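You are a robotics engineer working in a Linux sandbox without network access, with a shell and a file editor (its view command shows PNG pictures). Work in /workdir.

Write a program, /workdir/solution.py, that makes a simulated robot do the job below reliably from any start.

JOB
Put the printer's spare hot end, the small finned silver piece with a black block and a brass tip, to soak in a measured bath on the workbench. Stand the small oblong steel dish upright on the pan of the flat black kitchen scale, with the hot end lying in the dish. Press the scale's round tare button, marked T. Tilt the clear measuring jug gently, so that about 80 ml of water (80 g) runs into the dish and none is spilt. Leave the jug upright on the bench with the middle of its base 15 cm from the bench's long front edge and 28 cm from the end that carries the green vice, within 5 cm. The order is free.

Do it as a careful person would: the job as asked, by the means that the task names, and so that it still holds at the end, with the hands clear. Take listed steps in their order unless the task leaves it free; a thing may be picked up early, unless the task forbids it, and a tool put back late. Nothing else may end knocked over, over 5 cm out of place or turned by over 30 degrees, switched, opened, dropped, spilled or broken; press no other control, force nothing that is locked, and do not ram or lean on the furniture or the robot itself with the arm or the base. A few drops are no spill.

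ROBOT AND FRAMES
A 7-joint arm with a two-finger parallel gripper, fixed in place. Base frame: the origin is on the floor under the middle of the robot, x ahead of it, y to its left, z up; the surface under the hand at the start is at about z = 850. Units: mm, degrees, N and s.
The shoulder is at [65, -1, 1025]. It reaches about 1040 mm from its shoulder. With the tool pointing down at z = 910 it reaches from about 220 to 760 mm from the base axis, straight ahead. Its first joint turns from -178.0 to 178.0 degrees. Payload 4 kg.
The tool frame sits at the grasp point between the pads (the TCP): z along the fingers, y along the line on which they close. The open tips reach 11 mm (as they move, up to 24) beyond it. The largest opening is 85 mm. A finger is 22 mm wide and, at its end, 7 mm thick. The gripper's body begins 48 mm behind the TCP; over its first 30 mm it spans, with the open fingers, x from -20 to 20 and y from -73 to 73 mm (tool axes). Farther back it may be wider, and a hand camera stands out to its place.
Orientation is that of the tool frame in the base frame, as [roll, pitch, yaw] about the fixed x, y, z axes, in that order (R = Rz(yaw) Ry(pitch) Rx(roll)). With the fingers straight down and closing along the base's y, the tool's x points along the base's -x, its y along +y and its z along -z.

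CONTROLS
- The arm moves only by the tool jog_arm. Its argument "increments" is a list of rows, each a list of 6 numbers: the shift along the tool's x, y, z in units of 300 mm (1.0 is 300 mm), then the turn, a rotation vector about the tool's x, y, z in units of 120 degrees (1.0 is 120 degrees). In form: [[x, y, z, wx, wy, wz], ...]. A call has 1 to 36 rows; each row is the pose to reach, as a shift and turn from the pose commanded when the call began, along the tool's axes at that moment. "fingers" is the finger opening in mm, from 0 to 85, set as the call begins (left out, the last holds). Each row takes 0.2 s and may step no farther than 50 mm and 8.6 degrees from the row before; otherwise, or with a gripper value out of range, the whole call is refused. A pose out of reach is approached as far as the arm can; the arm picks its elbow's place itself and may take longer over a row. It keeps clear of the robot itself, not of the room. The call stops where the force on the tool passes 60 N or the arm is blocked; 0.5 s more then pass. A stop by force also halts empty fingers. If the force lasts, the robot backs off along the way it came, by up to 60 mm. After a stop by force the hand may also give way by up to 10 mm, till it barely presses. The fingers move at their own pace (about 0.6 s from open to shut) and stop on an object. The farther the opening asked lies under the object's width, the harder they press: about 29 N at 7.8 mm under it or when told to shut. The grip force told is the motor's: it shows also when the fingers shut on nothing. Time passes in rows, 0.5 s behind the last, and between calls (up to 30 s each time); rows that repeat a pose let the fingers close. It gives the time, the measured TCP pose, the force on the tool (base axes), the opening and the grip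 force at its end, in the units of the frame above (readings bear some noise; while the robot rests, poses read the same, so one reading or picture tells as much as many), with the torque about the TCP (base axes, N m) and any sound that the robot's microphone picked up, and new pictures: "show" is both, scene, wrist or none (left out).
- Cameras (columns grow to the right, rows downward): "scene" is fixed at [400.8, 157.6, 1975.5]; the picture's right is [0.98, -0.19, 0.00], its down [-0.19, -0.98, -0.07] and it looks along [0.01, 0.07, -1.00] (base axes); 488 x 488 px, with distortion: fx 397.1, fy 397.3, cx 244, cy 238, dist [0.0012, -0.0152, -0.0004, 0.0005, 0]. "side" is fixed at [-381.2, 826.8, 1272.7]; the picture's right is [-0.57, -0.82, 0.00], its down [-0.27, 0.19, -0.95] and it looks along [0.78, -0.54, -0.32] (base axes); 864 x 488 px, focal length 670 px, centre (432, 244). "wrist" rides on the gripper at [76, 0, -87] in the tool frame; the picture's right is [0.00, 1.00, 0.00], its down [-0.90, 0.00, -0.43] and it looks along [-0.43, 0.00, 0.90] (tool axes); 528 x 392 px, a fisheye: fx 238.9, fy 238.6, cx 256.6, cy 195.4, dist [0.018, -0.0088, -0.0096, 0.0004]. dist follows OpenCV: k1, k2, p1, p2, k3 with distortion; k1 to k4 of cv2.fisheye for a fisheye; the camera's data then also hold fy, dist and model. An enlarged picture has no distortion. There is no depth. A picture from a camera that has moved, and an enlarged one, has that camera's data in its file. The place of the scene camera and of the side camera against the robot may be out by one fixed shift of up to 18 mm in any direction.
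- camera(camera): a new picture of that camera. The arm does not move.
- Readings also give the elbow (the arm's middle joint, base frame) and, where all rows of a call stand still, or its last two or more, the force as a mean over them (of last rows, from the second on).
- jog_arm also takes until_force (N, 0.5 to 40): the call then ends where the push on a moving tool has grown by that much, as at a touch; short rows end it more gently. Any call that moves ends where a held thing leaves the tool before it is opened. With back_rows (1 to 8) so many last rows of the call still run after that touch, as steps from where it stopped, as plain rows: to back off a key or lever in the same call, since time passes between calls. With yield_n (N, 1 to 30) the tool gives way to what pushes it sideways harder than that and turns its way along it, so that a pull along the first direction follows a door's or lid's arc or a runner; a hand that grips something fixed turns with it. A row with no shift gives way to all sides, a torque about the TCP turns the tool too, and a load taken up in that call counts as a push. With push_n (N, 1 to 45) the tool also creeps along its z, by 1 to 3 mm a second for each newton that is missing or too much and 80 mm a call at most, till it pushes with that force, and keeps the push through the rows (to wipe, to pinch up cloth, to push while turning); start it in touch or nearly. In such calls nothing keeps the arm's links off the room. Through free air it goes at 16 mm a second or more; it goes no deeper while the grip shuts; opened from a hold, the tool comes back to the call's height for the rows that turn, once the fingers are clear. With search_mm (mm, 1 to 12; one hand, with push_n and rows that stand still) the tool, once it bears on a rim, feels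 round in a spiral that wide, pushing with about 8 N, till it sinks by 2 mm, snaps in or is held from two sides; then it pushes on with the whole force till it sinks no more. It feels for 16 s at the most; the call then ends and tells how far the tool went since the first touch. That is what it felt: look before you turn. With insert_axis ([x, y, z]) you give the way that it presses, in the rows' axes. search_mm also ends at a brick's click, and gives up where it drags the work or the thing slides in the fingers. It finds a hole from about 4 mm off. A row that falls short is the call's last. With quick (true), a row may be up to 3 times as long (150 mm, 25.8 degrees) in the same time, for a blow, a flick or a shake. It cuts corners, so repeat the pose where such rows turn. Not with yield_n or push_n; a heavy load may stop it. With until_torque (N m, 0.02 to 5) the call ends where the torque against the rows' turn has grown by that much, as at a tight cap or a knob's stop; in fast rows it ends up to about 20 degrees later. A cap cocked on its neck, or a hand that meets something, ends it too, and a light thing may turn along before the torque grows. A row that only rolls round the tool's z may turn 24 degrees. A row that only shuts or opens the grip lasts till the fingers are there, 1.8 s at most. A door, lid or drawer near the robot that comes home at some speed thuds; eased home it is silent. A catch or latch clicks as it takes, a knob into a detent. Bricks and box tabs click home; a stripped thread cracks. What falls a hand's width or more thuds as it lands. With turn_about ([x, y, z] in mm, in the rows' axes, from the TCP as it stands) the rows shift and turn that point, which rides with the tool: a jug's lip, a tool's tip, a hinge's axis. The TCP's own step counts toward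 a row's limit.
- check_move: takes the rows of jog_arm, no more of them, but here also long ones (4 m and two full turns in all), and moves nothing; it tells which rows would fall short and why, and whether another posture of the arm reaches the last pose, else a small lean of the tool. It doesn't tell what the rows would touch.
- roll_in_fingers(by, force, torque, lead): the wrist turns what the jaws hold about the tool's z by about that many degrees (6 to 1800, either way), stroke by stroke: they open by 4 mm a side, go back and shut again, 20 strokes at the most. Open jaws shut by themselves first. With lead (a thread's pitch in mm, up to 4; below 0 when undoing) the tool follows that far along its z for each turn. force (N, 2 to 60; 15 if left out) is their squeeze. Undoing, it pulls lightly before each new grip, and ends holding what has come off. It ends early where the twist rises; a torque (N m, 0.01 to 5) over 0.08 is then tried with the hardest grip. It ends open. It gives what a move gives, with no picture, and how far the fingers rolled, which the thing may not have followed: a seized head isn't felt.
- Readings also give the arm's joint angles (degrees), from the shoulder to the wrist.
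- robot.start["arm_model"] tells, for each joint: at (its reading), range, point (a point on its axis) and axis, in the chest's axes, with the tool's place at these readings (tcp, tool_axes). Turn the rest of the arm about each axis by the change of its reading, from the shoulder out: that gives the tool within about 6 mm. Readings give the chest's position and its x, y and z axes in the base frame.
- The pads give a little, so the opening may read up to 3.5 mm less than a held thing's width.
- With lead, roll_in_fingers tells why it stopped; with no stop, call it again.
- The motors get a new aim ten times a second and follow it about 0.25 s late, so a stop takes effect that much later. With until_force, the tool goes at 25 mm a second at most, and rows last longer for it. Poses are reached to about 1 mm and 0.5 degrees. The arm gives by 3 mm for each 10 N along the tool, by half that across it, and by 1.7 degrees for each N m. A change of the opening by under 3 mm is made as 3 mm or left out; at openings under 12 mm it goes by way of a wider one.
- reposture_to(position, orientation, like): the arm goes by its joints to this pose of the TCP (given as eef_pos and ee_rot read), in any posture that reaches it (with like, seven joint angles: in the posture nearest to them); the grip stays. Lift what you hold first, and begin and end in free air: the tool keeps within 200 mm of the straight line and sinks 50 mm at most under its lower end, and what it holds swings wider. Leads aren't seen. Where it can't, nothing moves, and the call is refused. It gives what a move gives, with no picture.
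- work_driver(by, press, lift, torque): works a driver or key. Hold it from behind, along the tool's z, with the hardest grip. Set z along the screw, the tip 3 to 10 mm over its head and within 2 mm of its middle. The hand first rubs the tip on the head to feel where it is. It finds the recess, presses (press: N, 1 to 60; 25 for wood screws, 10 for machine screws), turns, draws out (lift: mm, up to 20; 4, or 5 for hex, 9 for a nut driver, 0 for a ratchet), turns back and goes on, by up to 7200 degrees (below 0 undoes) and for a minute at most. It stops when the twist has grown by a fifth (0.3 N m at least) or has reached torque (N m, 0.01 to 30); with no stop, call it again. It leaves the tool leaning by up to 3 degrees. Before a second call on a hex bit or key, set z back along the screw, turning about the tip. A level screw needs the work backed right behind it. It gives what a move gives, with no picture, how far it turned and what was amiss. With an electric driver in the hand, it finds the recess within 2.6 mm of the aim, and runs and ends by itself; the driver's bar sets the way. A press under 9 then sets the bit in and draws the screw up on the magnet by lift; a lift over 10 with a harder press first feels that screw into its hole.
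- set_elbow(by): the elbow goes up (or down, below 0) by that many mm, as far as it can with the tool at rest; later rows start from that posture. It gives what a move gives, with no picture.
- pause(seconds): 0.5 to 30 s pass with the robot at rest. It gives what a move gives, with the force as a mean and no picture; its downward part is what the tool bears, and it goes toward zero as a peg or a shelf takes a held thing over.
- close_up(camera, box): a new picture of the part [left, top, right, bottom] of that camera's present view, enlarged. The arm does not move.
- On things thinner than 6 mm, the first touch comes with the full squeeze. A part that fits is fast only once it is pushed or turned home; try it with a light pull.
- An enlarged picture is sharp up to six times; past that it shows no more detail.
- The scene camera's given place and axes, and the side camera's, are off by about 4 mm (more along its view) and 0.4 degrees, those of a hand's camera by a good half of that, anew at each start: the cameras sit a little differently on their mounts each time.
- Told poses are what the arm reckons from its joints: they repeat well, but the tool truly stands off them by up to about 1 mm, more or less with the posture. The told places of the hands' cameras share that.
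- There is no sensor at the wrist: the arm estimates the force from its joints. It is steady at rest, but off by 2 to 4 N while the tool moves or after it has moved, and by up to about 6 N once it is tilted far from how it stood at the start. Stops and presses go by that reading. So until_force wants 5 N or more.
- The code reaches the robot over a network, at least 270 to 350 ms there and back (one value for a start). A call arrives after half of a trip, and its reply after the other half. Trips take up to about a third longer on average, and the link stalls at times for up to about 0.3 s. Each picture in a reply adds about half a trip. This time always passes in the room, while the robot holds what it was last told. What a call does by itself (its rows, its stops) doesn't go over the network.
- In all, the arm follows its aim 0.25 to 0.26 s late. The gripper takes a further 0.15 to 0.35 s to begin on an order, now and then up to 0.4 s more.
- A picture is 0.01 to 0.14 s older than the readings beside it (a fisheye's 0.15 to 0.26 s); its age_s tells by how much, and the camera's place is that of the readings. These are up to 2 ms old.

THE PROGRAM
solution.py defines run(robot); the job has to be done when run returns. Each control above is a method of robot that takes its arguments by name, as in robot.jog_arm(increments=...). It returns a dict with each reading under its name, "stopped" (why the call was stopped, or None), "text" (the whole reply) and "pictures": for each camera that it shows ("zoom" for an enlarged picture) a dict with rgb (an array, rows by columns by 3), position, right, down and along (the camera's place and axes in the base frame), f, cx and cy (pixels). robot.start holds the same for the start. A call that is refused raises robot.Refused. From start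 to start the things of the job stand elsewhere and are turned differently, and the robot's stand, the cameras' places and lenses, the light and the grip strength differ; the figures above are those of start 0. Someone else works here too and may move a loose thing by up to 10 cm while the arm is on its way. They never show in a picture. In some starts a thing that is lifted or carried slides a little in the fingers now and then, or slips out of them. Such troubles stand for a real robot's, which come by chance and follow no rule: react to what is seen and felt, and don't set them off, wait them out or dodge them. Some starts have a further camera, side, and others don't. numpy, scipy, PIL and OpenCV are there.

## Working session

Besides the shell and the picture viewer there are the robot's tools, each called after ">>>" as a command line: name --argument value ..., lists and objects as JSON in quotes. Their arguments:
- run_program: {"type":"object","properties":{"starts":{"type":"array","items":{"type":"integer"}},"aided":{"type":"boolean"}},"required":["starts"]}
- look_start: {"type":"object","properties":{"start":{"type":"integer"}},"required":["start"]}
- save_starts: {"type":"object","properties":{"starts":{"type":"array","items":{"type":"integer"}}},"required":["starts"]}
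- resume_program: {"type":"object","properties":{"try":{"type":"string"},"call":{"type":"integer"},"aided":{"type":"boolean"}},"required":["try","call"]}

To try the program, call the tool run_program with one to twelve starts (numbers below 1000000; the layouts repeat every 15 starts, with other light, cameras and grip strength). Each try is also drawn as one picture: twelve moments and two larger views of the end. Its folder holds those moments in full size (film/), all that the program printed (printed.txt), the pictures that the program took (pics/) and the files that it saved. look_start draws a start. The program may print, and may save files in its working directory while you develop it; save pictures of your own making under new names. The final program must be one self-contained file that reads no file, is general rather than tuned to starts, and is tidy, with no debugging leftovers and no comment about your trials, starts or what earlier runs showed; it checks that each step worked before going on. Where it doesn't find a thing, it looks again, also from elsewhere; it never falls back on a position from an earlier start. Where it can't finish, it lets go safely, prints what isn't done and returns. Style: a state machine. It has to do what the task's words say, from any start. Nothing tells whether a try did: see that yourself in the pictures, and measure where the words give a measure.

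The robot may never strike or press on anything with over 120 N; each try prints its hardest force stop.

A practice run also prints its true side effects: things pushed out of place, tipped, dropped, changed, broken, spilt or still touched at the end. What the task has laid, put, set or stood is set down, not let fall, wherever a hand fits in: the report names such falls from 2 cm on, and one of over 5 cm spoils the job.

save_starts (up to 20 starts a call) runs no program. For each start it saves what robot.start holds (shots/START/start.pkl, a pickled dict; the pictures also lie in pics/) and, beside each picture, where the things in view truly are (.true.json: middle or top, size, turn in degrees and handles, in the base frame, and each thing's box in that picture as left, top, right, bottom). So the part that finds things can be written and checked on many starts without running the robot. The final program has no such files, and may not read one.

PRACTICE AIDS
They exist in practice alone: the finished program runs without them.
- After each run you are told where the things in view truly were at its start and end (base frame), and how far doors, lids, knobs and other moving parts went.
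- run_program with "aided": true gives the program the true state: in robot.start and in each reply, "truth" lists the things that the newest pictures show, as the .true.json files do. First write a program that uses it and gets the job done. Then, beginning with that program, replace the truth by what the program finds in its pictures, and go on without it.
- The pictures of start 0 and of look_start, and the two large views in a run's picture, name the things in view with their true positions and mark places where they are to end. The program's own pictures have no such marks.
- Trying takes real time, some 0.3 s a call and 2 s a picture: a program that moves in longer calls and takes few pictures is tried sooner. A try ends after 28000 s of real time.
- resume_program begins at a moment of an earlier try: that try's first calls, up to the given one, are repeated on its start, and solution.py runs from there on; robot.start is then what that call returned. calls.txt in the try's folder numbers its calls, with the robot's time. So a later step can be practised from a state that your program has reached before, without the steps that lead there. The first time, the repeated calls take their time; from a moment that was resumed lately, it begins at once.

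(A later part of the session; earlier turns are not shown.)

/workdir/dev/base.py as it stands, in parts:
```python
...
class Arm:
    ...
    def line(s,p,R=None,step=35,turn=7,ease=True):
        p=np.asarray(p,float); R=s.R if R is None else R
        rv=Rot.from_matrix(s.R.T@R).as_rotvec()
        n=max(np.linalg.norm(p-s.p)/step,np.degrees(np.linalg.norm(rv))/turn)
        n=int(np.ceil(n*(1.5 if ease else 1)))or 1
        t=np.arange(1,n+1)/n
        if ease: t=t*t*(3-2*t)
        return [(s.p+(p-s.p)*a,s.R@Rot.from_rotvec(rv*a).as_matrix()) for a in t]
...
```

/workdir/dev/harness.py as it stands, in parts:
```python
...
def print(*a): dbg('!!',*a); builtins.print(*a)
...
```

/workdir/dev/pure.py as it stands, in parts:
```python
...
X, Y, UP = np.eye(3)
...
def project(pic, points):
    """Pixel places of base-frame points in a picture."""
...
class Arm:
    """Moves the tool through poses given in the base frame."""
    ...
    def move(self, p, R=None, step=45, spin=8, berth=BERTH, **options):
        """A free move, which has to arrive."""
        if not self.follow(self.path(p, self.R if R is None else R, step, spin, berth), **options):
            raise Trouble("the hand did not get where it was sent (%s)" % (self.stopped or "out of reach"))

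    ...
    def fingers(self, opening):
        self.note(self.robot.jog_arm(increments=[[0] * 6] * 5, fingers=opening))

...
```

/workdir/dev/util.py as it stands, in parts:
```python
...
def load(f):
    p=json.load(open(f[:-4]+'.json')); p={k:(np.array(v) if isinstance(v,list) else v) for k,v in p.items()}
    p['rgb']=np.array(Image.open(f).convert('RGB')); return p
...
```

```bash
cd /workdir/dev; cat p_geo.py p_arm.py
```

```text
"""Stands the dish on the scale, lays the hot end in it, tares, pours 80 g of water and parks the jug."""
from collections import Counter
from itertools import product

import cv2
import numpy as np
from scipy import ndimage
from scipy.spatial.transform import Rotation

# Lengths are in mm and angles in degrees. A thing's pose is (origin, axes).
BENCH_Z = 850.0
CLEAR_Z = BENCH_Z + 225                      # the empty hand travels at this height or above
X, Y, UP = np.eye(3)
SHOULDER = np.array([65.0, 0.0, 1025.0])
REACH = 732.0                                # of the wrist, from the shoulder
BERTH = 400.0                                # a wrist nearer than this, seen from above, cramps the arm
MAST_BEARING = 82.0                          # farther to the left, the raised arm meets the robot's mast
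TIP = 24.0                                   # fingertips beyond the TCP
CAMERA_AT = np.array([76.0, 0.0, -87.0])     # wrist camera, tool frame
CAMERA_LEAN = 25.6


class Trouble(Exception):
    """A step did not work; the text says what was seen or felt."""


# ---------------------------------------------------------------- geometry

def unit(v):
    return np.asarray(v, float) / np.linalg.norm(v)


def flat(v):
    return np.array([v[0], v[1], 0.0])


def at_height(p, z):
    return np.array([p[0], p[1], z])


def turn(axis, degrees):
    return by_vector(np.multiply.outer(degrees, unit(axis)))


def turn_vector(R):
    return np.degrees(Rotation.from_matrix(R).as_rotvec())


def by_vector(degrees):
    return Rotation.from_rotvec(np.radians(degrees)).as_matrix()


def bearing(v):
    return np.degrees(np.arctan2(v[1], v[0]))


def wrap(degrees):
    return (degrees + 180) % 360 - 180


def tool_axes(z, x):
    z = unit(z)
    x = unit(x - z * (x @ z))
    return np.column_stack([x, np.cross(z, x), z])


def compose(pose, local):
    return pose[0] + pose[1] @ local[0], pose[1] @ local[1]


def inverse(pose):
    return -pose[0] @ pose[1], pose[1].T


def point_of(pose, point):
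    return pose[0] + pose[1] @ point


def raised(pose, by):
    return pose[0] + by * UP, pose[1]


def upright(pose):
    return pose[0], turn(UP, bearing(pose[1][:, 0]))


def close_to(pose, other, half_x, half_y, degrees=180):
    """Whether 'other' stands within these bounds of a pose, along the pose's axes."""
    (x, y, _), axes = compose(inverse(pose), other)
    return abs(x) <= half_x and abs(y) <= half_y and abs(bearing(axes[:, 0])) <= degrees


def half_turn(pose):
    return pose[0], pose[1] @ turn(UP, 180)


def facing_like(pose, other):
    """Of a pose and its half turn, the one that faces more like 'other'."""
    return pose if pose[1][:, 0] @ other[1][:, 0] > 0 else half_turn(pose)


def off_axis(points, pose, first=0, last=0):
    """Level distances of points from a stretch of a pose's x axis."""
    x, y, _ = ((points - pose[0]) @ pose[1]).T
    return np.hypot(x - np.clip(x, first, last), y)


def project(pic, points):
    """Pixel places of base-frame points in a picture."""
    d = np.asarray(points, float) - pic["position"]
    x, y, z = d @ pic["right"], d @ pic["down"], d @ pic["along"]
    k = pic.get("dist")
    if pic.get("model") == "fisheye":
        r = np.hypot(x, y) + 1e-9
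        t = np.minimum(np.arctan2(r, z), 1.4)
        s = t * np.polyval([k[3], k[2], k[1], k[0], 1], t * t) / r
        a, b = x * s, y * s
    else:
        a, b = x / np.maximum(z, 1), y / np.maximum(z, 1)
        if k is not None:
            s = np.polyval([k[4], k[1], k[0], 1], np.minimum(a * a + b * b, 1.5))
            a, b = a * s, b * s
    return np.stack([pic["cx"] + pic["f"] * a, pic["cy"] + pic.get("fy", pic["f"]) * b], -1)


# --------------------------------------------------------------------- arm

def wrist_of(p, R):
    return p - 310 * R[:, 2]


def wrist_twist(p, R):
    """How far the camera side of the hand is turned from facing outward."""
    return wrap(bearing(np.cross(UP, R[:, 1])) - bearing(wrist_of(p, R) - SHOULDER))


def spare_reach(p, R):
    return REACH - np.linalg.norm(wrist_of(p, R) - SHOULDER)


def within_reach(p, R, spare=14):
    """The place p, drawn in level towards the robot as far as the arm needs."""
    d = wrist_of(p, R) - SHOULDER
    excess = np.hypot(d[0], d[1]) - np.sqrt(max((REACH - spare) ** 2 - d[2] ** 2, 0))
    return p - unit(flat(d)) * max(excess, 0)


def eased(steps):
    """Shares of a way of so many full steps that starts and ends softly."""
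    t = np.linspace(0, 1, int(1.5 * steps) + 2)[1:]
    return t * t * (3 - 2 * t)


def view_pose(camera, target, out):
    """The tool pose that aims the wrist camera at 'target' from 'camera', or from near it if the arm needs room."""
    R = tool_axes(target - camera, out) @ turn(Y, CAMERA_LEAN)
    p = camera - R @ CAMERA_AT
    wrist = flat(wrist_of(p, R) - SHOULDER)
    if np.linalg.norm(wrist) < BERTH - 10:
        return view_pose(camera + 5 * out, target, out)
    if bearing(wrist) > MAST_BEARING:
        return view_pose(camera + 5 * np.cross(out, UP), target, out)
    return within_reach(p, R), R


class Arm:
    """Moves the tool through poses given in the base frame."""

    def __init__(self, robot):
        self.robot = robot
        self.note(robot.start)

    def note(self, reply):
        self.reply = reply
        self.p = np.array(reply["eef_pos"], float)
        self.R = Rotation.from_euler("xyz", reply["ee_rot"], degrees=True).as_matrix()
        self.gap = reply["finger_gap"]
        self.joints = reply["joint angles"]
        self.stopped = reply.get("stopped")

    def follow(self, poses, start=None, **options):
        """Runs through the poses; False if the arm was stopped on the way."""
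        for i in range(0, len(poses), 36):
            p0, R0 = start or (self.p, self.R)
            rows = [np.r_[R0.T @ (p - p0) / 300, turn_vector(R0.T @ R) / 120].tolist()
                    for p, R in poses[i:i + 36]]
            self.note(self.robot.jog_arm(increments=rows, **options))
            start = poses[i:i + 36][-1]
            if self.stopped or np.linalg.norm(start[0] - self.p) > 12:
                return False
        return True

    def path(self, p, R, step, spin, berth):
        """An eased line that keeps the wrist 'berth' off the shoulder and the last joint off its stop."""
        first, last = (flat(wrist_of(*pose) - SHOULDER) for pose in ((self.p, self.R), (p, R)))
        twist = self.joints[6] + wrap(wrist_twist(self.p, self.R) - self.joints[6])
        yaw = wrap(bearing(last) - bearing(first)) + wrist_twist(p, R) - twist
        rest = turn_vector(self.R.T @ turn(UP, -yaw) @ R)
        need = max(np.linalg.norm(p - self.p) / step, (abs(yaw) + np.linalg.norm(rest)) / spin)
        spares = np.clip([spare_reach(self.p, self.R), spare_reach(p, R)], 0, 14)
        poses = []
        for s in eased(need):
            here, axes = self.p + (p - self.p) * s, turn(UP, yaw * s) @ self.R @ by_vector(rest * s)
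            out = flat(wrist_of(here, axes) - SHOULDER)
            least = min(berth, np.linalg.norm(first) * (1 - s) + np.linalg.norm(last) * s)
            here = here + unit(out) * max(0, least - np.linalg.norm(out))
            poses.append((here if s == 1 else within_reach(here, axes, spares @ [1 - s, s]), axes))
        longest = np.linalg.norm(np.diff([self.p] + [q for q, _ in poses], axis=0), axis=1).max()
        return poses if longest < 49 else self.path(p, R, step * 0.8, spin * 0.8, berth)

    def move(self, p, R=None, step=45, spin=8, berth=BERTH, **options):
        """A free move, which has to arrive."""
        if not self.follow(self.path(p, self.R if R is None else R, step, spin, berth), **options):
            raise Trouble("the hand did not get where it was sent (%s)" % (self.stopped or "out of reach"))

    def feel(self, p, force=7, step=2.5):
        """A slow straight move that ends at a touch; True if it touched."""
        n = int(np.linalg.norm(p - self.p) / step) + 1
        poses = [(self.p + (p - self.p) * s, self.R) for s in np.arange(1, n + 1) / n]
        return not self.follow(poses, until_force=force)

    def fingers(self, opening):
        self.note(self.robot.jog_arm(increments=[[0] * 6] * 5, fingers=opening))

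    def rise(self):
        if self.p[2] < CLEAR_Z - 5:
            self.move(within_reach(at_height(self.p, CLEAR_Z), self.R))

    def travel(self, p, R, opening):
        """Goes to a pose by way of the clear height, and feels its way down from there."""
        self.rise()
        self.move(within_reach(at_height(p, max(CLEAR_Z, p[2])), R), R, fingers=opening)
        if abs(self.joints[2]) > 25:
            self.note(self.robot.set_elbow(by=300))
        if p[2] < CLEAR_Z and self.feel(p, 8, 5):
            raise Trouble("the hand met something on its way down")

    def unfold(self, p, R):
        """Goes to a pose in free air and takes up the plain elbow-up posture there."""
        like = [bearing(wrist_of(p, R) - SHOULDER), 15, 0, 75, 0, 70, wrist_twist(p, R)]
        try:
            self.note(self.robot.reposture_to(
                position=p.tolist(), like=[float(q) for q in like],
                orientation=Rotation.from_matrix(R).as_euler("xyz", degrees=True).tolist()))
        except self.robot.Refused:
            self.move(p, R)
```

```bash
cd /workdir/dev; cat p_jug.py; sed -n 196,206p p_job.py; ls; cat harness.py 2>/dev/null | head -120
```

```text
# ----------------------------------------------------------------- the jug
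# Its frame: origin under the middle of the base, x towards the handle, z up.

LIP, HEEL = np.array([-74.0, 0.0, 143.0]), np.array([-52.0, 0.0, 0.0])

# Grips on the rim: angle from the handle, lean along the wall, depth. Only the first one is for pouring.
RIM_GRIPS = [(115, 32, 22), (125, 32, 22), (105, 32, 22), (135, 26, 22), (95, 26, 22), (145, 20, 22)]


def rim_grip(angle, lean, depth):
    """The tool's pose, in the jug's frame, with the wall between its pads; arrays give many poses."""
    side = turn(UP, -angle)
    axes = side @ tool_axes(-UP - 0.08 * X, Y) @ turn(Y, -lean) @ by_vector([-1.9, 0.5, -2.6])
    depth = np.expand_dims(depth, -1)
    return side[..., 0] * (56 - 0.06 * depth) + (145 - depth) * UP, axes


def wall_points(angles, heights):
    return np.array([turn(UP, a)[:, 0] * (51 + h / 19) + h * UP for a in angles for h in heights])


# Points on the red figures of the graduation and on its unit, and on the clear wall above and below each.
FIGURES = np.array([[wall_points(np.linspace(first, last, 7), height + np.array(rows)) for rows in ((-1.5, 1.5), (-6, 6))]
                    for height, first, last in ((119, -75, -66), (119, -88, -78), (92, -91, -78), (63, -91, -78),
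                                                (33.5, -91, -78))])


def figure_scores(view, hand, rims, shifts):
    """How clearly the graduation shows where these grips, shifted along the tool's axes, would put it."""
    places, axes = rim_grip(*np.transpose(rims))
    in_hand = (FIGURES.reshape(-1, 3) - places[..., None, :]) @ axes + shifts[..., None, :]
    red = view.sample("red", hand[0] + in_hand @ hand[1].T)
    on, off = red.reshape(-1, *FIGURES.shape[:3]).mean(axis=3).transpose(2, 0, 1)
    return np.exp(np.log(np.maximum(on - off, 0) + 0.02).mean(axis=1))


def grid(spans, steps):
    return np.array(list(product(*(np.arange(-span, span + step / 2, step) for span, step in zip(spans, steps)))))


def pouring_pose(dish, tilt, swing):
    """The tilted jug: its heel low beside the scale, its lip over the dish, its handle swung towards the display's side."""
    axes = turn(UP, -swing) @ turn(Y, -tilt)
    forward, _, height = axes @ (LIP - HEEL)
    lip = [max(-12, 90 + forward), 2, 12 + height + np.interp(tilt, [22, 35, 65, 90], [18, 0, 0, 45])]
    return compose(dish, (lip - axes @ LIP, axes))
        if self.has_moved("dish", 70):
            return self.lay_hot_end
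        self.release(self.arm.gap + 5)
        self.laid = True
        return self.inspect

    def tare(self):
        scale = self.poses["scale"]
        touch = point_of(scale, TARE_BUTTON) + TIP * UP
        self.arm.travel(touch + 14 * UP, tool_axes(-UP, scale[1][:, 1]), opening=0)
        self.arm.feel(touch - 9 * UP, 7, 2)
base.py
build.sh
e1.py
e10.py
e11.py
e12.py
e13.py
e14.py
e15.py
e16.py
e17.py
e18.py
e19.py
e2.py
e20.py
e21.py
e22.py
e23.py
e24.py
e25.py
e26.py
e27.py
e3.py
e4.py
e5.py
e6.py
e7.py
e8.py
e9.py
e_head.py
e_head2.py
e_st.py
glyphs.txt
harness.py
j1.py
j2.py
k1.py
k2.py
kin.py
lg.py
ls_truth.py
m0.png
m1.png
mk_glyphs.py
mkstate.py
mont.py
o1.txt
o2.txt
p_arm.py
p_arm_old.py
p_bench.py
p_geo.py
p_geo_old.py
p_job.py
p_job_v1.py
p_jug.py
p_jug_old.py
p_ocr.py
p_ocr_old.py
p_see.py
p_see_old.py
pr.sh
pure.py
s1.py
s2.py
s3.py
s4.py
s5.py
s6.py
s7.py
st_035_start53.py
st_035_start54.py
st_035_start57.py
st_035_start58.py
st_035_start63.py
st_035_start64.py
summ.py
t1.py
t10.py
t11.py
t12.py
t13.py
t14.py
t15.py
t16.py
t17.py
t18.py
t19.py
t2.py
t20.py
t21.py
t22.py
t23.py
t24.py
t25.py
t26.py
t27.py
t3.py
t4.py
t5.py
t6.py
t7.py
t8.py
t9.py
t_coarse.py
t_lay.py
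t_lib.py
t_mask.py
t_mean.py
t_ocr.py
t_ocr2.py
trk.py
util.py
v1.py
v10.py
v11.py
v2.py
v3.py
v4.py
v5.py
v6.py
v7.py
v8.py
v9.py


# ======================= DEV HARNESS =======================
import pickle, builtins, time as _time, traceback
_OUT=open('out.txt','w'); _LOG=[]; _T={}; _J=[None]
np.set_printoptions(precision=1, suppress=True, linewidth=170)
def dbg(*a): _OUT.write(' '.join(map(str,a))+'\n'); _OUT.flush()
def print(*a): dbg('!!',*a); builtins.print(*a)
_pin=picture_in
_TN={'scale':'kitchen scale','dish':'steel dish','hot end':'spare hot end','jug':'measuring jug'}
def picture_in(reply):
    pic=_pin(reply); q=dict(pic); q['png']=cv2.imencode('.png',q.pop('rgb'))[1]; tr={t['name']:t for t in reply.get('truth',[])}; _T.update(tr)
    f=sys._getframe(1); names=[]
    while f: names.append(f.f_code.co_name); f=f.f_back
    tag='/'.join(n for n in names[::-1] if n in vars(Job) and n not in ('run',)); j=_J[0]
    _LOG.append(dict(tag='%d %s'%(len(_LOG),tag),cam=list(reply['pictures'])[0],pic=q,truth=tr,p=j and j.arm.p,R=j and j.arm.R,gap=j and j.arm.gap,tint=j and j.eye.tint,poses=j and dict(j.poses)))
    return pic
import sys
_loc=locate
def locate(view,shape,centre,reach,*a,**k):
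    r=_loc(view,shape,centre,reach,*a,**k); t=_T.get(_TN[shape.replace('tumbled ','')]); e=''
    if t and 'yaw' in t:
        c=np.array(t['centre'],float)-(13.5*turn(UP,t['yaw'])[:,0] if shape=='jug' else 0); dy=wrap(r[2]-t['yaw']); dy=wrap(2*dy)/2 if shape=='dish' else dy
        e='err %s %.0f'%((turn(UP,-t['yaw'])@(r[1]-c))[:2],dy)
    dbg('    #%d %s locate %s %.2f'%(len(_LOG)-1,sys._getframe(2).f_code.co_name,shape,r[0]),r[1],round(r[2]),'off %.0f'%np.linalg.norm(r[1]-centre),e); return r
_m=match
def match(view,shape,*a,**k):
    r=_m(view,shape,*a,**k)
    if shape=='dish front': dbg('    #%d dish front %.2f'%(len(_LOG)-1,r[0][0]),turn(UP,-a[2])@(r[0][1]-a[0]),r[0][2]-a[2])
    return r
_fs=figure_scores
def figure_scores(*a):
    r=_fs(*a); dbg('    #%d figures %.2f'%(len(_LOG)-1,r.max())); return r
def _wrapm(name,show):
    f=getattr(Job,name)
    def g(self,*a,**k):
        if show=='state': dbg('== %s t=%.0f cpu=%.0f'%(name,self.arm.reply['time'],_time.process_time()),self.arm.p,'gap',self.arm.gap,'q',np.round(self.arm.joints))
        r=f(self,*a,**k)
        if callable(show): dbg('    '+name,show(self,r,a))
        return r
    g.__name__=name; setattr(Job,name,g)
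for _n in 'survey inspect fetch_dish set_dish fetch_hot_end lay_hot_end tare fetch_jug bring_jug pour top_up set_jug check_jug recover give_up report'.split(): _wrapm(_n,'state')
_wrapm('read',lambda s,r,a:'#%d %s tilt %s t %.1f gap %.1f'%(len(_LOG)-1,r,s.tilt and round(s.tilt,1),s.arm.reply['time'],s.arm.gap))
_wrapm('track_jug',lambda s,r,a:(s.rim,s.rim_shift,s.arm.gap))
_wrapm('lower',lambda s,r,a:'early %.1f gap %.1f'%(s.held_pose()[0][2]-a[0][0][2],s.arm.gap))
_wrapm('pinch',lambda s,r,a:'gap %.1f'%s.arm.gap)
_wrapm('choose_grip',lambda s,r,a:'room %.0f'%r[0]+str(r[1][0])+str(r[1][1][:,2]*100))
_wrapm('guesses',lambda s,r,a:(a[0],np.array(r)[1:,:2].tolist()))
def run(robot):
    try:
        j=Job(robot); _J[0]=j; j.run(); dbg('goal',j.jug_place)
    except Exception: dbg(traceback.format_exc()); raise
    finally: pickle.dump(_LOG,open('log.pkl','wb'))
```

```bash
cd /workdir; ls runs/041_start55 runs/041_start55/film; cat runs/041_start55/out.txt | head -150
```

```text
runs/041_start55:
calls.txt
film
film.png
log.pkl
out.txt
pics
printed.txt
solution.py

runs/041_start55/film:
00_0s.png
01_21s.png
02_48s.png
03_86s.png
04_111s.png
05_145s.png
06_177s.png
07_222s.png
08_288s.png
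09_365s.png
10_451s.png
11_551s.png
== survey t=0 cpu=1 [ 457.2   49.3 1121.2] gap 85.1 q [133. -30.  93.  81.  30.  96. 144.]
== inspect t=26 cpu=4 [  69.8  496.7 1155.7] gap 0.0 q [ 65.  15. -22.  74.  -6.  76.   9.]
    guesses ('jug', [[636.8, 237.9], [-10.0, 512.9], [594.0, 264.9], [-244.9, 835.1]])
    #10 look_for locate jug 0.66 [640.4 237.5 850. ] -46 off 4 err [-1.4  1.3] -2
    guesses ('scale', [[198.0, 661.9], [338.6, 178.5]])
    #11 look_for locate scale 0.87 [194.  663.1 850. ] -45 off 4 err [1.3 0.1] 0
    guesses ('dish', [[387.0, 215.89999999999998], [627.0, 236.89999999999998], [119.1, 624.1], [155.1, 585.1]])
    #12 look_for locate dish 0.82 [387.  215.9 850. ] -24 off 0 err [-1.8 -0.9] -1
    guesses ('hot end', [[522.0, 266.9], [427.6, 215.5], [696.8, 353.9], [782.8, 265.9]])
    #13 look_for locate hot end 0.87 [523.2 267.  850. ] -107 off 1 err [ 1.  -3.7] -2
== fetch_dish t=57 cpu=17 [ 486.8  246.5 1143.6] gap 0.0 q [31. 12.  2. 78. -1. 72.  1.]
    choose_grip room 122[  0. -29.  33.][   0.    0. -100.]
    #14 has_moved locate dish 0.54 [340.  264.9 850. ] -23 off 68 err [-2.   2.3] -1
    choose_grip room 195[  0. -29.  33.][   0.    0. -100.]
    #15 has_moved locate dish 0.82 [344.  258.9 850. ] -23 off 7 err [ 3.9 -1.8] -1
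    pinch gap 2.6
    #16 fetch_dish locate dish 0.62 [343.  257.9 850. ] -24 off 1 err [ 2.7 -1.2] -1
== set_dish t=96 cpu=19 [332.9 232.7 927.4] gap 2.6 q [ 32.  16. -10. 112.   4.  52. 113.]
    lower early 0.6 gap 2.6
== inspect t=116 cpu=19 [192.9 663.  957.1] gap 22.1 q [ 77.  60. -10.  25.   9.  95.  54.]
    #17 look_for locate scale 0.94 [194.  663.1 850. ] -45 off 0 err [1.3 0.1] 0
    #18 look_for locate dish 0.93 [210.2 684.5 868. ] -45 off 3 err [ 1.2 -0.9] -0
    #19 look_for locate hot end 0.95 [523.2 267.  850. ] -108 off 0 err [ 1.  -3.7] -3
== fetch_hot_end t=132 cpu=26 [ 487.6  246.2 1141.8] gap 0.0 q [42. 11. 16. 79. -5. 72.  4.]
    choose_grip room 6[-11.   -4.5  33.2][-20.8  18.7 -96. ]
    #20 has_moved locate hot end 0.95 [522.5 266.3 850. ] -105 off 1 err [ 1.8 -4.2] 0
    pinch gap 23.8
    #21 fetch_hot_end locate hot end 0.85 [519.2 264.8 850. ] -106 off 4 err [ 3.8 -1.9] -2
== lay_hot_end t=158 cpu=31 [520.7 278.3 926.5] gap 22.8 q [35. 27.  7. 97. -7. 41. 51.]
    #22 has_moved locate dish 0.79 [211.2 682.5 868. ] -46 off 2 err [ 3.3 -1.6] -1
    lower early 2.1 gap 22.8
    #23 has_moved locate dish 0.66 [212.2 683.5 868. ] -44 off 1 err [ 3.3 -0.2] 1
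== inspect t=185 cpu=34 [198.  695.4 963.6] gap 27.7 q [ 71.  60. -16.  26.   4.  88.  56.]
    #24 look_for locate scale 0.94 [194.  663.1 850. ] -45 off 0 err [1.3 0.1] 0
    #25 look_for locate dish 0.81 [193.2 638.5 868. ] -46 off 49 err [ 1.2 -0.9] 0
    #26 look_for locate hot end 0.84 [173.8 666.6 872. ] 109 off 34 err [1.9 0.6] 0
== fetch_dish t=197 cpu=39 [ 175.4  551.6 1137. ] gap 0.0 q [72. 15. -8. 79.  3. 59. -1.]
    choose_grip room 463[ 0. 29. 33.][   0.    0. -100.]
    #27 has_moved locate dish 0.82 [194.2 636.5 868. ] -46 off 2 err [ 3.3 -1.6] 0
!! fetch dish: the fingers met something on their way down to the dish
== recover t=217 cpu=40 [213.7 656.  959.7] gap 22.1 q [ 74.  59. -13.  27.  12.  94.  54.]
== inspect t=219 cpu=40 [ 202.9  608.  1075.4] gap 22.1 q [ 74.  51. -14.  23.  11. 106.  55.]
    #28 look_for locate scale 0.95 [194.  663.1 850. ] -45 off 0 err [1.3 0.1] 0
    #29 look_for locate dish 0.88 [193.2 639.5 868. ] -46 off 3 err [ 0.5 -0.2] 0
    #30 look_for locate hot end 0.93 [175.9 661.7 872. ] 110 off 5 err [-3.4  0.3] 1
== fetch_dish t=229 cpu=46 [ 159.6  580.4 1137.9] gap 0.0 q [74. 19. -9. 73.  4. 62. -3.]
    choose_grip room 417[ 0. 29. 33.][   0.    0. -100.]
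    #31 has_moved locate dish 0.82 [192.2 642.5 868. ] -46 off 3 err [-2.4  1.1] 0
    pinch gap 2.6
    #32 fetch_dish locate dish 0.62 [195.2 643.5 868. ] -46 off 3 err [-1.   2.6] 0
!! fetch dish: the hand did not get where it was sent (stopped in row 5: the held thing left the tool; the commanded pose is now the measured one)
== recover t=257 cpu=49 [213.2 662.4 944.7] gap 0.0 q [  79.   61.   10.   25.   -9.   95. -120.]
== inspect t=259 cpu=49 [ 200.4  606.1 1075.3] gap 0.0 q [  79.   49.   10.   25.   -8.  106. -120.]
    #33 look_for locate scale 0.94 [194.  663.1 850. ] -45 off 0 err [1.3 0.1] 0
    #34 look_for locate dish 0.86 [199.4 641.1 868. ] -45 off 7 err [ 1.6 -1.1] 0
    #35 look_for locate hot end 0.91 [179.4 656.1 872. ] 111 off 25 err [-2.8  0.7] 0
== fetch_dish t=272 cpu=55 [ 181.7  555.1 1137.8] gap 0.0 q [ 69.  16. -12.  77.   4.  60.  -2.]
    choose_grip room 414[ 0. 29. 33.][   0.    0. -100.]
    #36 has_moved locate dish 0.87 [199.4 645.1 868. ] -45 off 4 err [-1.3  1.8] 0
    pinch gap 2.6
    #37 fetch_dish locate dish 0.64 [200.4 648.1 868. ] -45 off 3 err [-2.7  1.8] 0
== set_dish t=299 cpu=58 [220.  665.3 944.3] gap 2.6 q [  78.   62.    8.   23.   -7.   96. -120.]
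    lower early 0.2 gap 2.6
== inspect t=317 cpu=58 [193.  662.7 957.2] gap 22.1 q [ 76.  60. -15.  26.  13.  95.  53.]
    #38 look_for locate scale 0.94 [194.  663.1 850. ] -45 off 0 err [1.3 0.1] 0
    #39 look_for locate dish 0.95 [211.8 683.  868. ] 135 off 2 err [-1.3  0.1] -0
    #40 look_for locate hot end 0.89 [230.4 665.7 872. ] -75 off 25 err [1.9 2. ] 1
== tare t=329 cpu=63 [ 193.3  597.  1138.7] gap 0.0 q [72. 22. -9. 69.  4. 62. -2.]
== inspect t=347 cpu=63 [172.6 563.2 931.8] gap 0.0 q [ 77.  41.  -3.  68.   2.  71. -35.]
    #41 look_for locate scale 0.94 [194.  663.1 850. ] -45 off 0 err [1.3 0.1] 0
    #42 look_for locate dish 0.95 [212.8 683.  868. ] -45 off 1 err [-2.  -0.6] -0
    #43 look_for locate hot end 0.97 [229.7 665.7 872. ] -76 off 24 err [1.7 1.3] 0
    read #44 None tilt None t 362.8 gap 0.0
    read #45 0 tilt None t 364.7 gap 0.0
    read #46 0 tilt None t 364.7 gap 0.0
== fetch_jug t=365 cpu=69 [ 195.   534.  1143.4] gap 0.0 q [ 55.  20. -15.  72. -15.  71.  16.]
    #47 look_for locate jug 0.76 [642.  236.7 850. ] -47 off 2 err [-1.8 -0.5] -1
    pinch gap 7.6
    #48 figures 0.44
== bring_jug t=390 cpu=72 [ 589.5  218.3 1017. ] gap 7.6 q [ 14.  40.  17.  64. -41.  88. -63.]
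    #49 figures 0.42
    #49 figures 0.43
    track_jug (array([114. ,  31.5,  22. ]), array([-4., -5.,  3.]), 7.6)
    #50 figures 0.38
    #50 figures 0.40
    track_jug (array([114. ,  32. ,  19.5]), array([-4., -5.,  3.]), 7.6)
    #51 figures 0.35
    #51 figures 0.39
    track_jug (array([113.,  32.,  21.]), array([-4., -5.,  3.]), 7.6)
    #52 figures 0.39
    #52 figures 0.39
    track_jug (array([116. ,  34.5,  18. ]), array([-4., -5.,  3.]), 7.3)
    #53 figures 0.50
    #53 figures 0.50
    track_jug (array([116. ,  34.5,  18. ]), array([-4., -5.,  3.]), 7.3)
    #54 figures 0.52
    #54 figures 0.55
    track_jug (array([116. ,  34. ,  18.5]), array([-4., -5.,  3.]), 7.3)
    #55 figures 0.45
    #55 figures 0.52
    track_jug (array([117.,  34.,  19.]), array([-4., -5.,  3.]), 7.3)
    #56 figures 0.53
    #56 figures 0.57
    track_jug (array([117. ,  34. ,  18.5]), array([-4., -5.,  3.]), 6.9)
    #57 dish front 0.84 [-0.9  2.5  0. ] 0.0
== pour t=423 cpu=73 [ 226.4  602.5 1025.8] gap 6.9 q [  76.   32.    2.   70.    2.   61. -140.]
    read #58 0 tilt 22.5 t 422.8 gap 6.9
    read #59 0 tilt 22.5 t 425.8 gap 6.9
    read #60 0 tilt 23.5 t 427.8 gap 6.9
    read #61 0 tilt 24.5 t 429.8 gap 6.9
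    read #62 0 tilt 25.5 t 431.8 gap 6.9
    read #63 0 tilt 26.5 t 433.8 gap 6.9
    read #64 0 tilt 27.5 t 435.9 gap 6.9
    read #65 0 tilt 28.5 t 438.0 gap 6.9
    read #66 0 tilt 29.5 t 439.9 gap 6.9
    read #67 0 tilt 30.5 t 442.1 gap 6.9
    read #68 0 tilt 31.5 t 444.1 gap 6.9
    read #69 0 tilt 32.5 t 446.3 gap 6.9
    read #70 0 tilt 33.5 t 449.0 gap 6.9
    read #71 0 tilt 34.5 t 450.9 gap 6.9
    read #72 0 tilt 35.5 t 452.9 gap 6.9
    read #73 0 tilt 36.5 t 454.7 gap 6.9
    read #74 0 tilt 37.5 t 456.7 gap 6.9
    read #75 0 tilt 38.5 t 458.5 gap 6.9
    read #76 0 tilt 39.5 t 460.5 gap 6.9
    read #77 0 tilt 40.5 t 462.6 gap 6.9
    read #78 0 tilt 41.5 t 464.6 gap 6.9
    read #79 0 tilt 42.5 t 466.6 gap 6.9
    read #80 0 tilt 43.5 t 468.6 gap 6.9
    read #81 0 tilt 44.5 t 470.5 gap 6.9
    read #82 0 tilt 45.5 t 473.2 gap 6.9
    read #83 0 tilt 46.5 t 475.1 gap 6.9
    read #84 2 tilt 47.5 t 477.2 gap 6.9
    read #85 16 tilt 50.0 t 479.5 gap 6.9
== top_up t=487 cpu=76 [190.9 625.5 992. ] gap 6.9 q [  92.   50.   12.   44.   12.   87. -157.]
    read #86 82 tilt 43.1 t 487.0 gap 6.9
    read #87 82 tilt 43.1 t 489.3 gap 6.9
== set_jug t=489 cpu=76 [190.9 626.  991.8] gap 6.9 q [  92.   50.   12.   44.   12.   87. -157.]
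    #88 figures 0.52
    #88 figures 0.56
    track_jug (array([116. ,  33.5,  18. ]), array([-4., -5.,  3.]), 6.9)
    #89 figures 0.49
    #89 figures 0.51
    track_jug (array([117. ,  33. ,  18.5]), array([-4., -5.,  3.]), 6.9)
    #90 figures 0.36
    #90 figures 0.42
    track_jug (array([117.,  33.,  19.]), array([-4., -5.,  3.]), 6.9)
    #91 figures 0.34
    #91 figures 0.36
    track_jug (array([116. ,  33.5,  18.5]), array([-4., -5.,  3.]), 6.9)
```

```bash
cd /workdir; cat runs/041_start55/printed.txt; echo; sed -n 40,100p runs/041_start55/calls.txt | cut -c1-220; python3 - <<'E'
import pickle
L=pickle.load(open('runs/041_start55/log.pkl','rb'))
for i in range(21,41):
    t=L[i]['truth']
    print(L[i]['tag'],{k:(v.get('centre'),v.get('yaw')) for k,v in t.items() if k in('steel dish','spare hot end')})
E
```

```text
fetch dish: the fingers met something on their way down to the dish
fetch dish: the hand did not get where it was sent (stopped in row 5: the held thing left the tool; the commanded pose is now the measured one)
The job is done.

40 102.6 s jog_arm
41 104.5 s jog_arm
42 106.1 s jog_arm
43 110.7 s jog_arm
44 113.1 s jog_arm
45 114.8 s jog_arm
46 116.2 s jog_arm
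47 118.0 s jog_arm
48 121.7 s jog_arm
49 122.1 s close_up
50 125.6 s jog_arm
51 126.0 s close_up
52 132.1 s jog_arm
53 132.4 s close_up
54 138.6 s jog_arm
55 145.2 s jog_arm
56 145.5 s camera
57 149.2 s jog_arm
58 151.6 s jog_arm
59 153.8 s jog_arm
60 154.1 s camera
61 158.3 s jog_arm
62 159.6 s jog_arm
63 161.2 s jog_arm
64 162.9 s jog_arm
65 167.3 s jog_arm
66 168.9 s jog_arm
67 170.7 s jog_arm
68 171.0 s camera
69 177.3 s jog_arm
70 177.6 s camera
71 181.6 s jog_arm
72 183.3 s jog_arm
73 184.8 s jog_arm
74 186.7 s jog_arm
75 189.9 s jog_arm
76 190.2 s close_up
77 193.6 s jog_arm
78 194.0 s close_up
79 196.8 s jog_arm
80 197.1 s close_up
81 203.0 s jog_arm
82 209.2 s jog_arm
83 209.6 s camera
84 212.4 s jog_arm
85 214.9 s jog_arm
86 216.8 s jog_arm
87 218.6 s jog_arm
88 222.2 s jog_arm
89 222.5 s close_up
90 225.7 s jog_arm
91 226.1 s close_up
92 229.0 s jog_arm
93 229.4 s close_up
94 238.6 s jog_arm
95 244.9 s jog_arm
96 245.2 s camera
97 248.6 s jog_arm
98 251.1 s jog_arm
99 253.5 s jog_arm
100 253.8 s camera
21 fetch_hot_end/pick {'spare hot end': ([522.0, 268.0, 861.0], -104.0), 'steel dish': ([210.0, 686.0, 882.0], -45.0)}
22 lay_hot_end/has_moved {'spare hot end': ([203.0, 691.0, 927.0], -44.0), 'steel dish': ([210.0, 686.0, 882.0], -45.0)}
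23 lay_hot_end/has_moved {'spare hot end': ([204.0, 690.0, 884.0], -45.0), 'steel dish': ([210.0, 686.0, 882.0], -45.0)}
24 inspect/find/look_for {'spare hot end': ([175.0, 665.0, 895.0], 109.0), 'steel dish': ([193.0, 640.0, 882.0], -46.0)}
25 inspect/find/look_for {'spare hot end': ([175.0, 665.0, 895.0], 109.0), 'steel dish': ([193.0, 640.0, 882.0], -46.0)}
26 inspect/find/look_for {'spare hot end': ([175.0, 665.0, 895.0], 109.0), 'steel dish': ([193.0, 640.0, 882.0], -46.0)}
27 fetch_dish/pick/has_moved {'spare hot end': ([175.0, 665.0, 895.0], 109.0), 'steel dish': ([193.0, 640.0, 882.0], -46.0)}
28 inspect/find/look_for {'spare hot end': ([175.0, 665.0, 895.0], 109.0), 'steel dish': ([193.0, 640.0, 882.0], -46.0)}
29 inspect/find/look_for {'spare hot end': ([175.0, 665.0, 895.0], 109.0), 'steel dish': ([193.0, 640.0, 882.0], -46.0)}
30 inspect/find/look_for {'spare hot end': ([175.0, 665.0, 895.0], 109.0), 'steel dish': ([193.0, 640.0, 882.0], -46.0)}
31 fetch_dish/pick/has_moved {'spare hot end': ([175.0, 665.0, 895.0], 109.0), 'steel dish': ([193.0, 640.0, 882.0], -46.0)}
32 fetch_dish/pick {'spare hot end': ([175.0, 665.0, 895.0], 106.0), 'steel dish': ([194.0, 641.0, 882.0], -46.0)}
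33 inspect/find/look_for {'spare hot end': ([179.0, 659.0, 891.0], 111.0), 'steel dish': ([199.0, 643.0, 882.0], -45.0)}
34 inspect/find/look_for {'spare hot end': ([179.0, 659.0, 891.0], 111.0), 'steel dish': ([199.0, 643.0, 882.0], -45.0)}
35 inspect/find/look_for {'spare hot end': ([179.0, 659.0, 891.0], 111.0), 'steel dish': ([199.0, 643.0, 882.0], -45.0)}
36 fetch_dish/pick/has_moved {'spare hot end': ([179.0, 659.0, 891.0], 111.0), 'steel dish': ([199.0, 643.0, 882.0], -45.0)}
37 fetch_dish/pick {'spare hot end': ([184.0, 662.0, 883.0], 104.0), 'steel dish': ([201.0, 645.0, 882.0], -45.0)}
38 inspect/find/look_for {'spare hot end': ([228.0, 667.0, 883.0], -76.0), 'steel dish': ([211.0, 684.0, 882.0], 135.0)}
39 inspect/find/look_for {'spare hot end': ([228.0, 667.0, 883.0], -76.0), 'steel dish': ([211.0, 684.0, 882.0], 135.0)}
40 inspect/find/look_for {'spare hot end': ([228.0, 667.0, 883.0], -76.0), 'steel dish': ([211.0, 684.0, 882.0], 135.0)}
```

View /workdir/runs/041_start55/film.png

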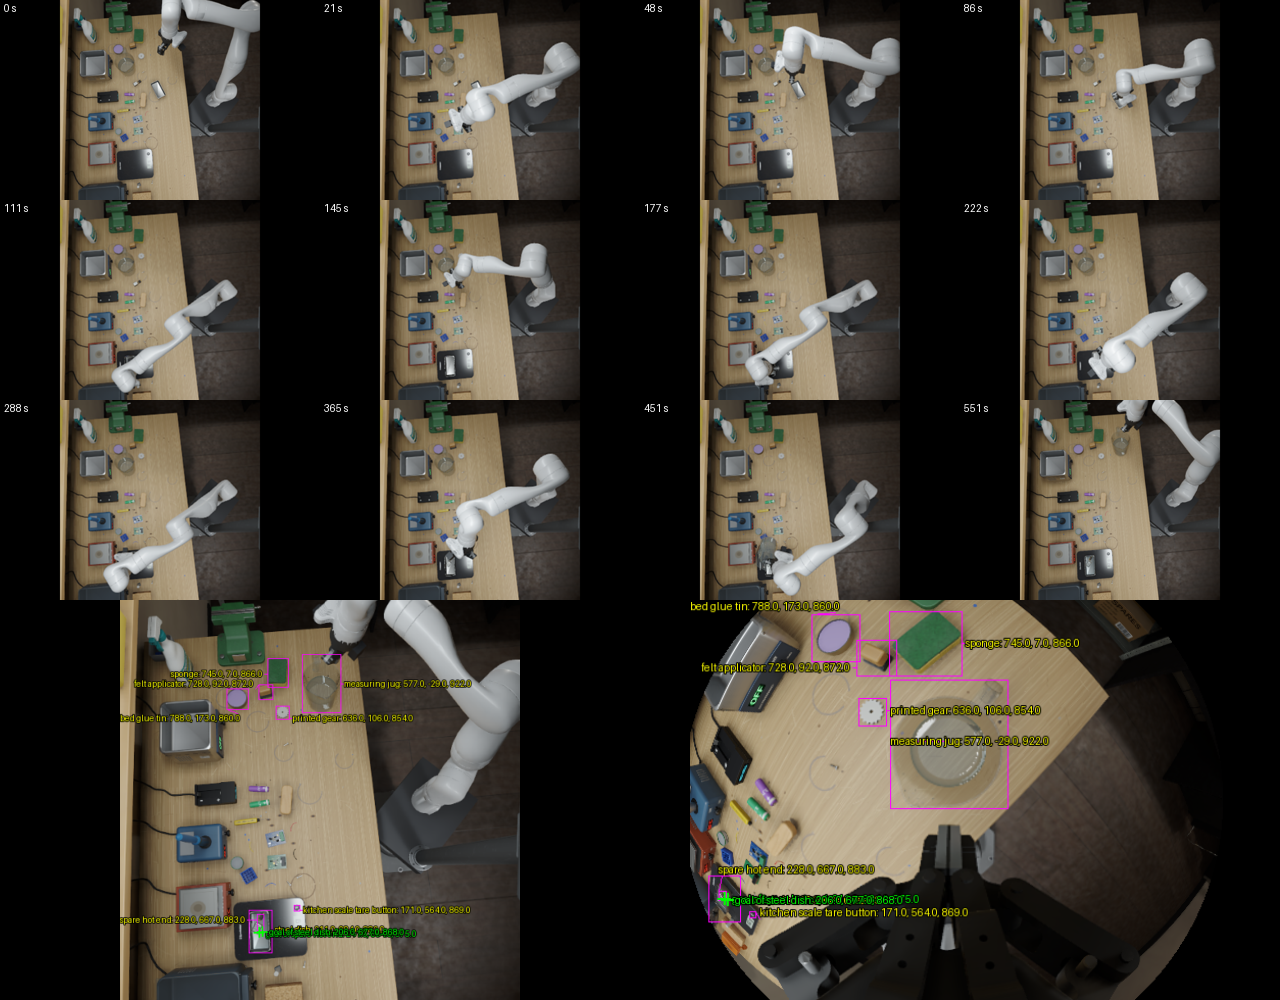

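```bash
cd /workdir/dev; python3 - <<'E'
import pickle,cv2,numpy as np
L=pickle.load(open('../runs/041_start55/log.pkl','rb'))
print(L[23]['truth']['steel dish'],L[23]['truth']['spare hot end'],L[23]['p'],L[23]['R'],L[23]['gap'])
ims=[cv2.imdecode(L[i]['pic']['png'],1) for i in (21,23,26)]
ims=[cv2.resize(ims[0][130:392,130:392],(600,600),interpolation=cv2.INTER_CUBIC),cv2.resize(ims[1][130:392,130:392],(600,600),interpolation=cv2.INTER_CUBIC),cv2.resize(ims[2],(600,600))]
cv2.imwrite('m0.png',np.hstack(ims)[...,::-1])
E
```

```text
{'name': 'steel dish', 'centre': [210.0, 686.0, 882.0], 'size': [115.0, 60.0, 28.0], 'yaw': -45.0, 'tilt': 0, 'foot_top_z': [868.0, 896.0]} {'name': 'spare hot end', 'centre': [204.0, 690.0, 884.0], 'size': [62.0, 22.0, 22.0], 'yaw': -45.0, 'tilt': 5, 'foot_top_z': [872.0, 896.0]} [198.5 695.5 907.8] [[-0.68897952  0.70982745 -0.14646575]
 [ 0.69380637  0.70437354  0.14996879]
 [ 0.20961856  0.00170655 -0.97778175]] 22.8
```

View /workdir/dev/m0.png

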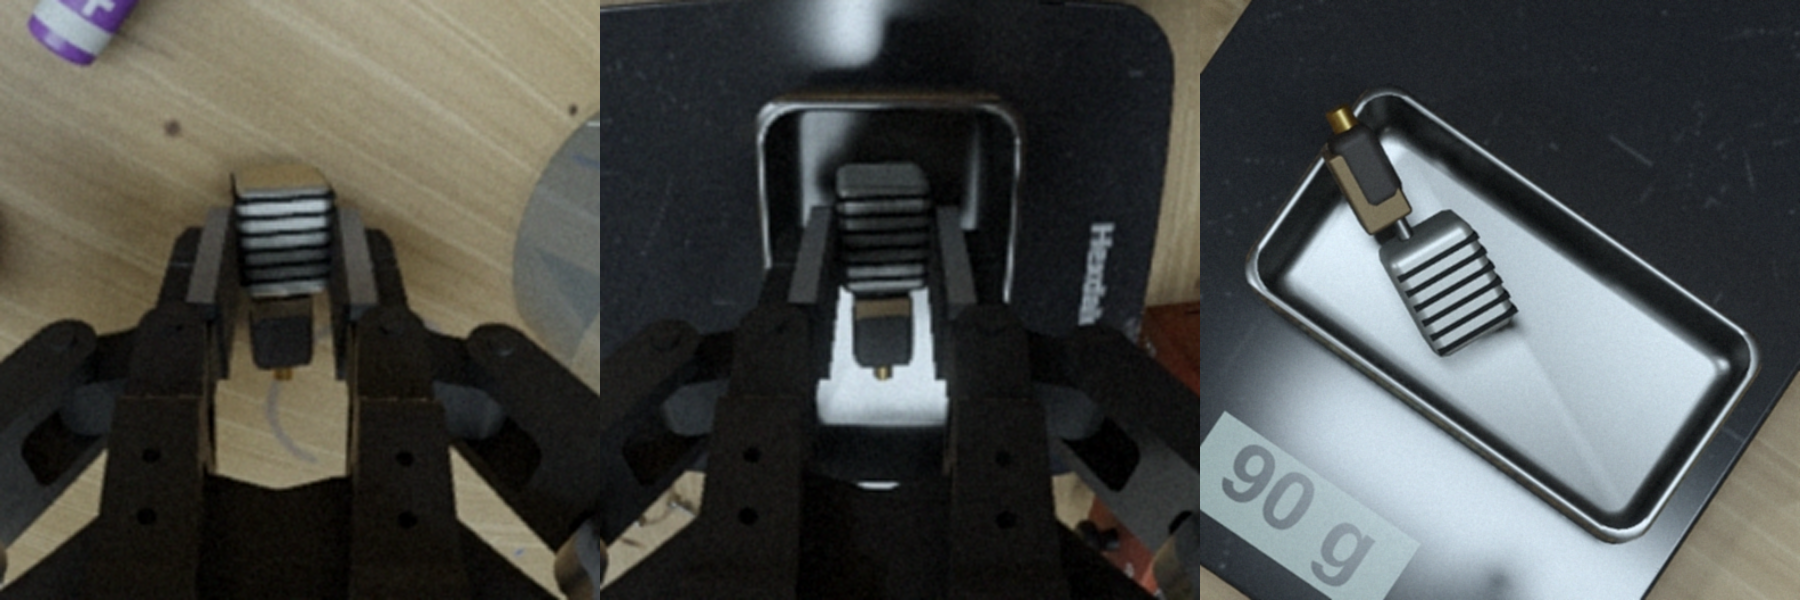

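```bash
cd /workdir/dev; cat > t28.py <<'E'
import pickle,cv2,numpy as np
from pure import *
L=pickle.load(open('../runs/041_start55/log.pkl','rb'))
e=L[21]; pic=dict(e['pic']); im=cv2.imdecode(pic['png'],1)
out=[]
for x in (11,0):
    ys=np.arange(-45,45,0.125); zs=np.arange(30,-30,-0.125)
    P=np.stack([np.full((len(zs),len(ys)),x),*np.meshgrid(ys,zs)],-1)
    uv=project(pic,e['p']+P@e['R'].T).astype(np.float32)
    r=cv2.remap(im,uv[...,0],uv[...,1],cv2.INTER_CUBIC)
    r=(255*(r/255.)**0.6).astype(np.uint8)
    for y in range(-40,41,10):
        c=int((y+45)*8); cv2.line(r,(c,0),(c,479),(255,0,0),1); cv2.putText(r,str(y),(c+2,12),0,0.4,(255,255,0))
    for z in range(-20,30,10):
        c=int((30-z)*8); cv2.line(r,(0,c),(719,c),(255,0,0),1); cv2.putText(r,str(z),(2,c-2),0,0.4,(255,255,0))
    out.append(r)
cv2.imwrite('m0.png',np.hstack(out)[...,::-1]); print(e['gap'])
E
python3 t28.py
```

```text
23.8
```

View /workdir/dev/m0.png

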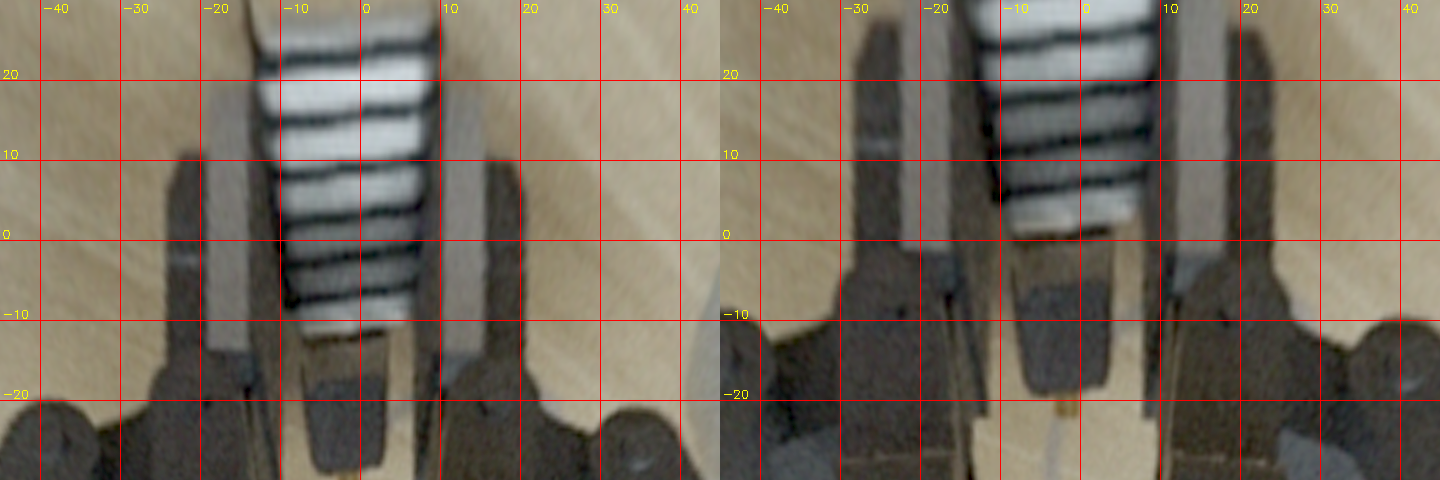

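```bash
cd /workdir/dev; cat pure.py > ../solution.py; cat >> ../solution.py <<'E'

def run(robot):
    arm=Arm(robot); p0=arm.p.copy()
    def show(tag):
        r=robot.camera(camera="wrist")
        print(tag,'gap',arm.gap,'ff',arm.reply['finger_force'],'z',round(arm.p[2],1),[(t['name'],t['centre']) for t in r['truth'] if t['name'] in('steel dish','spare hot end')])
    show('start')
    for g in (25.8,29,32,35):
        arm.fingers(g); show('open %s'%g)
        arm.move(arm.p+12*UP,step=6); show('  up')
        arm.move(p0,step=6); show('  down')
E
```

```text
(no output)
```

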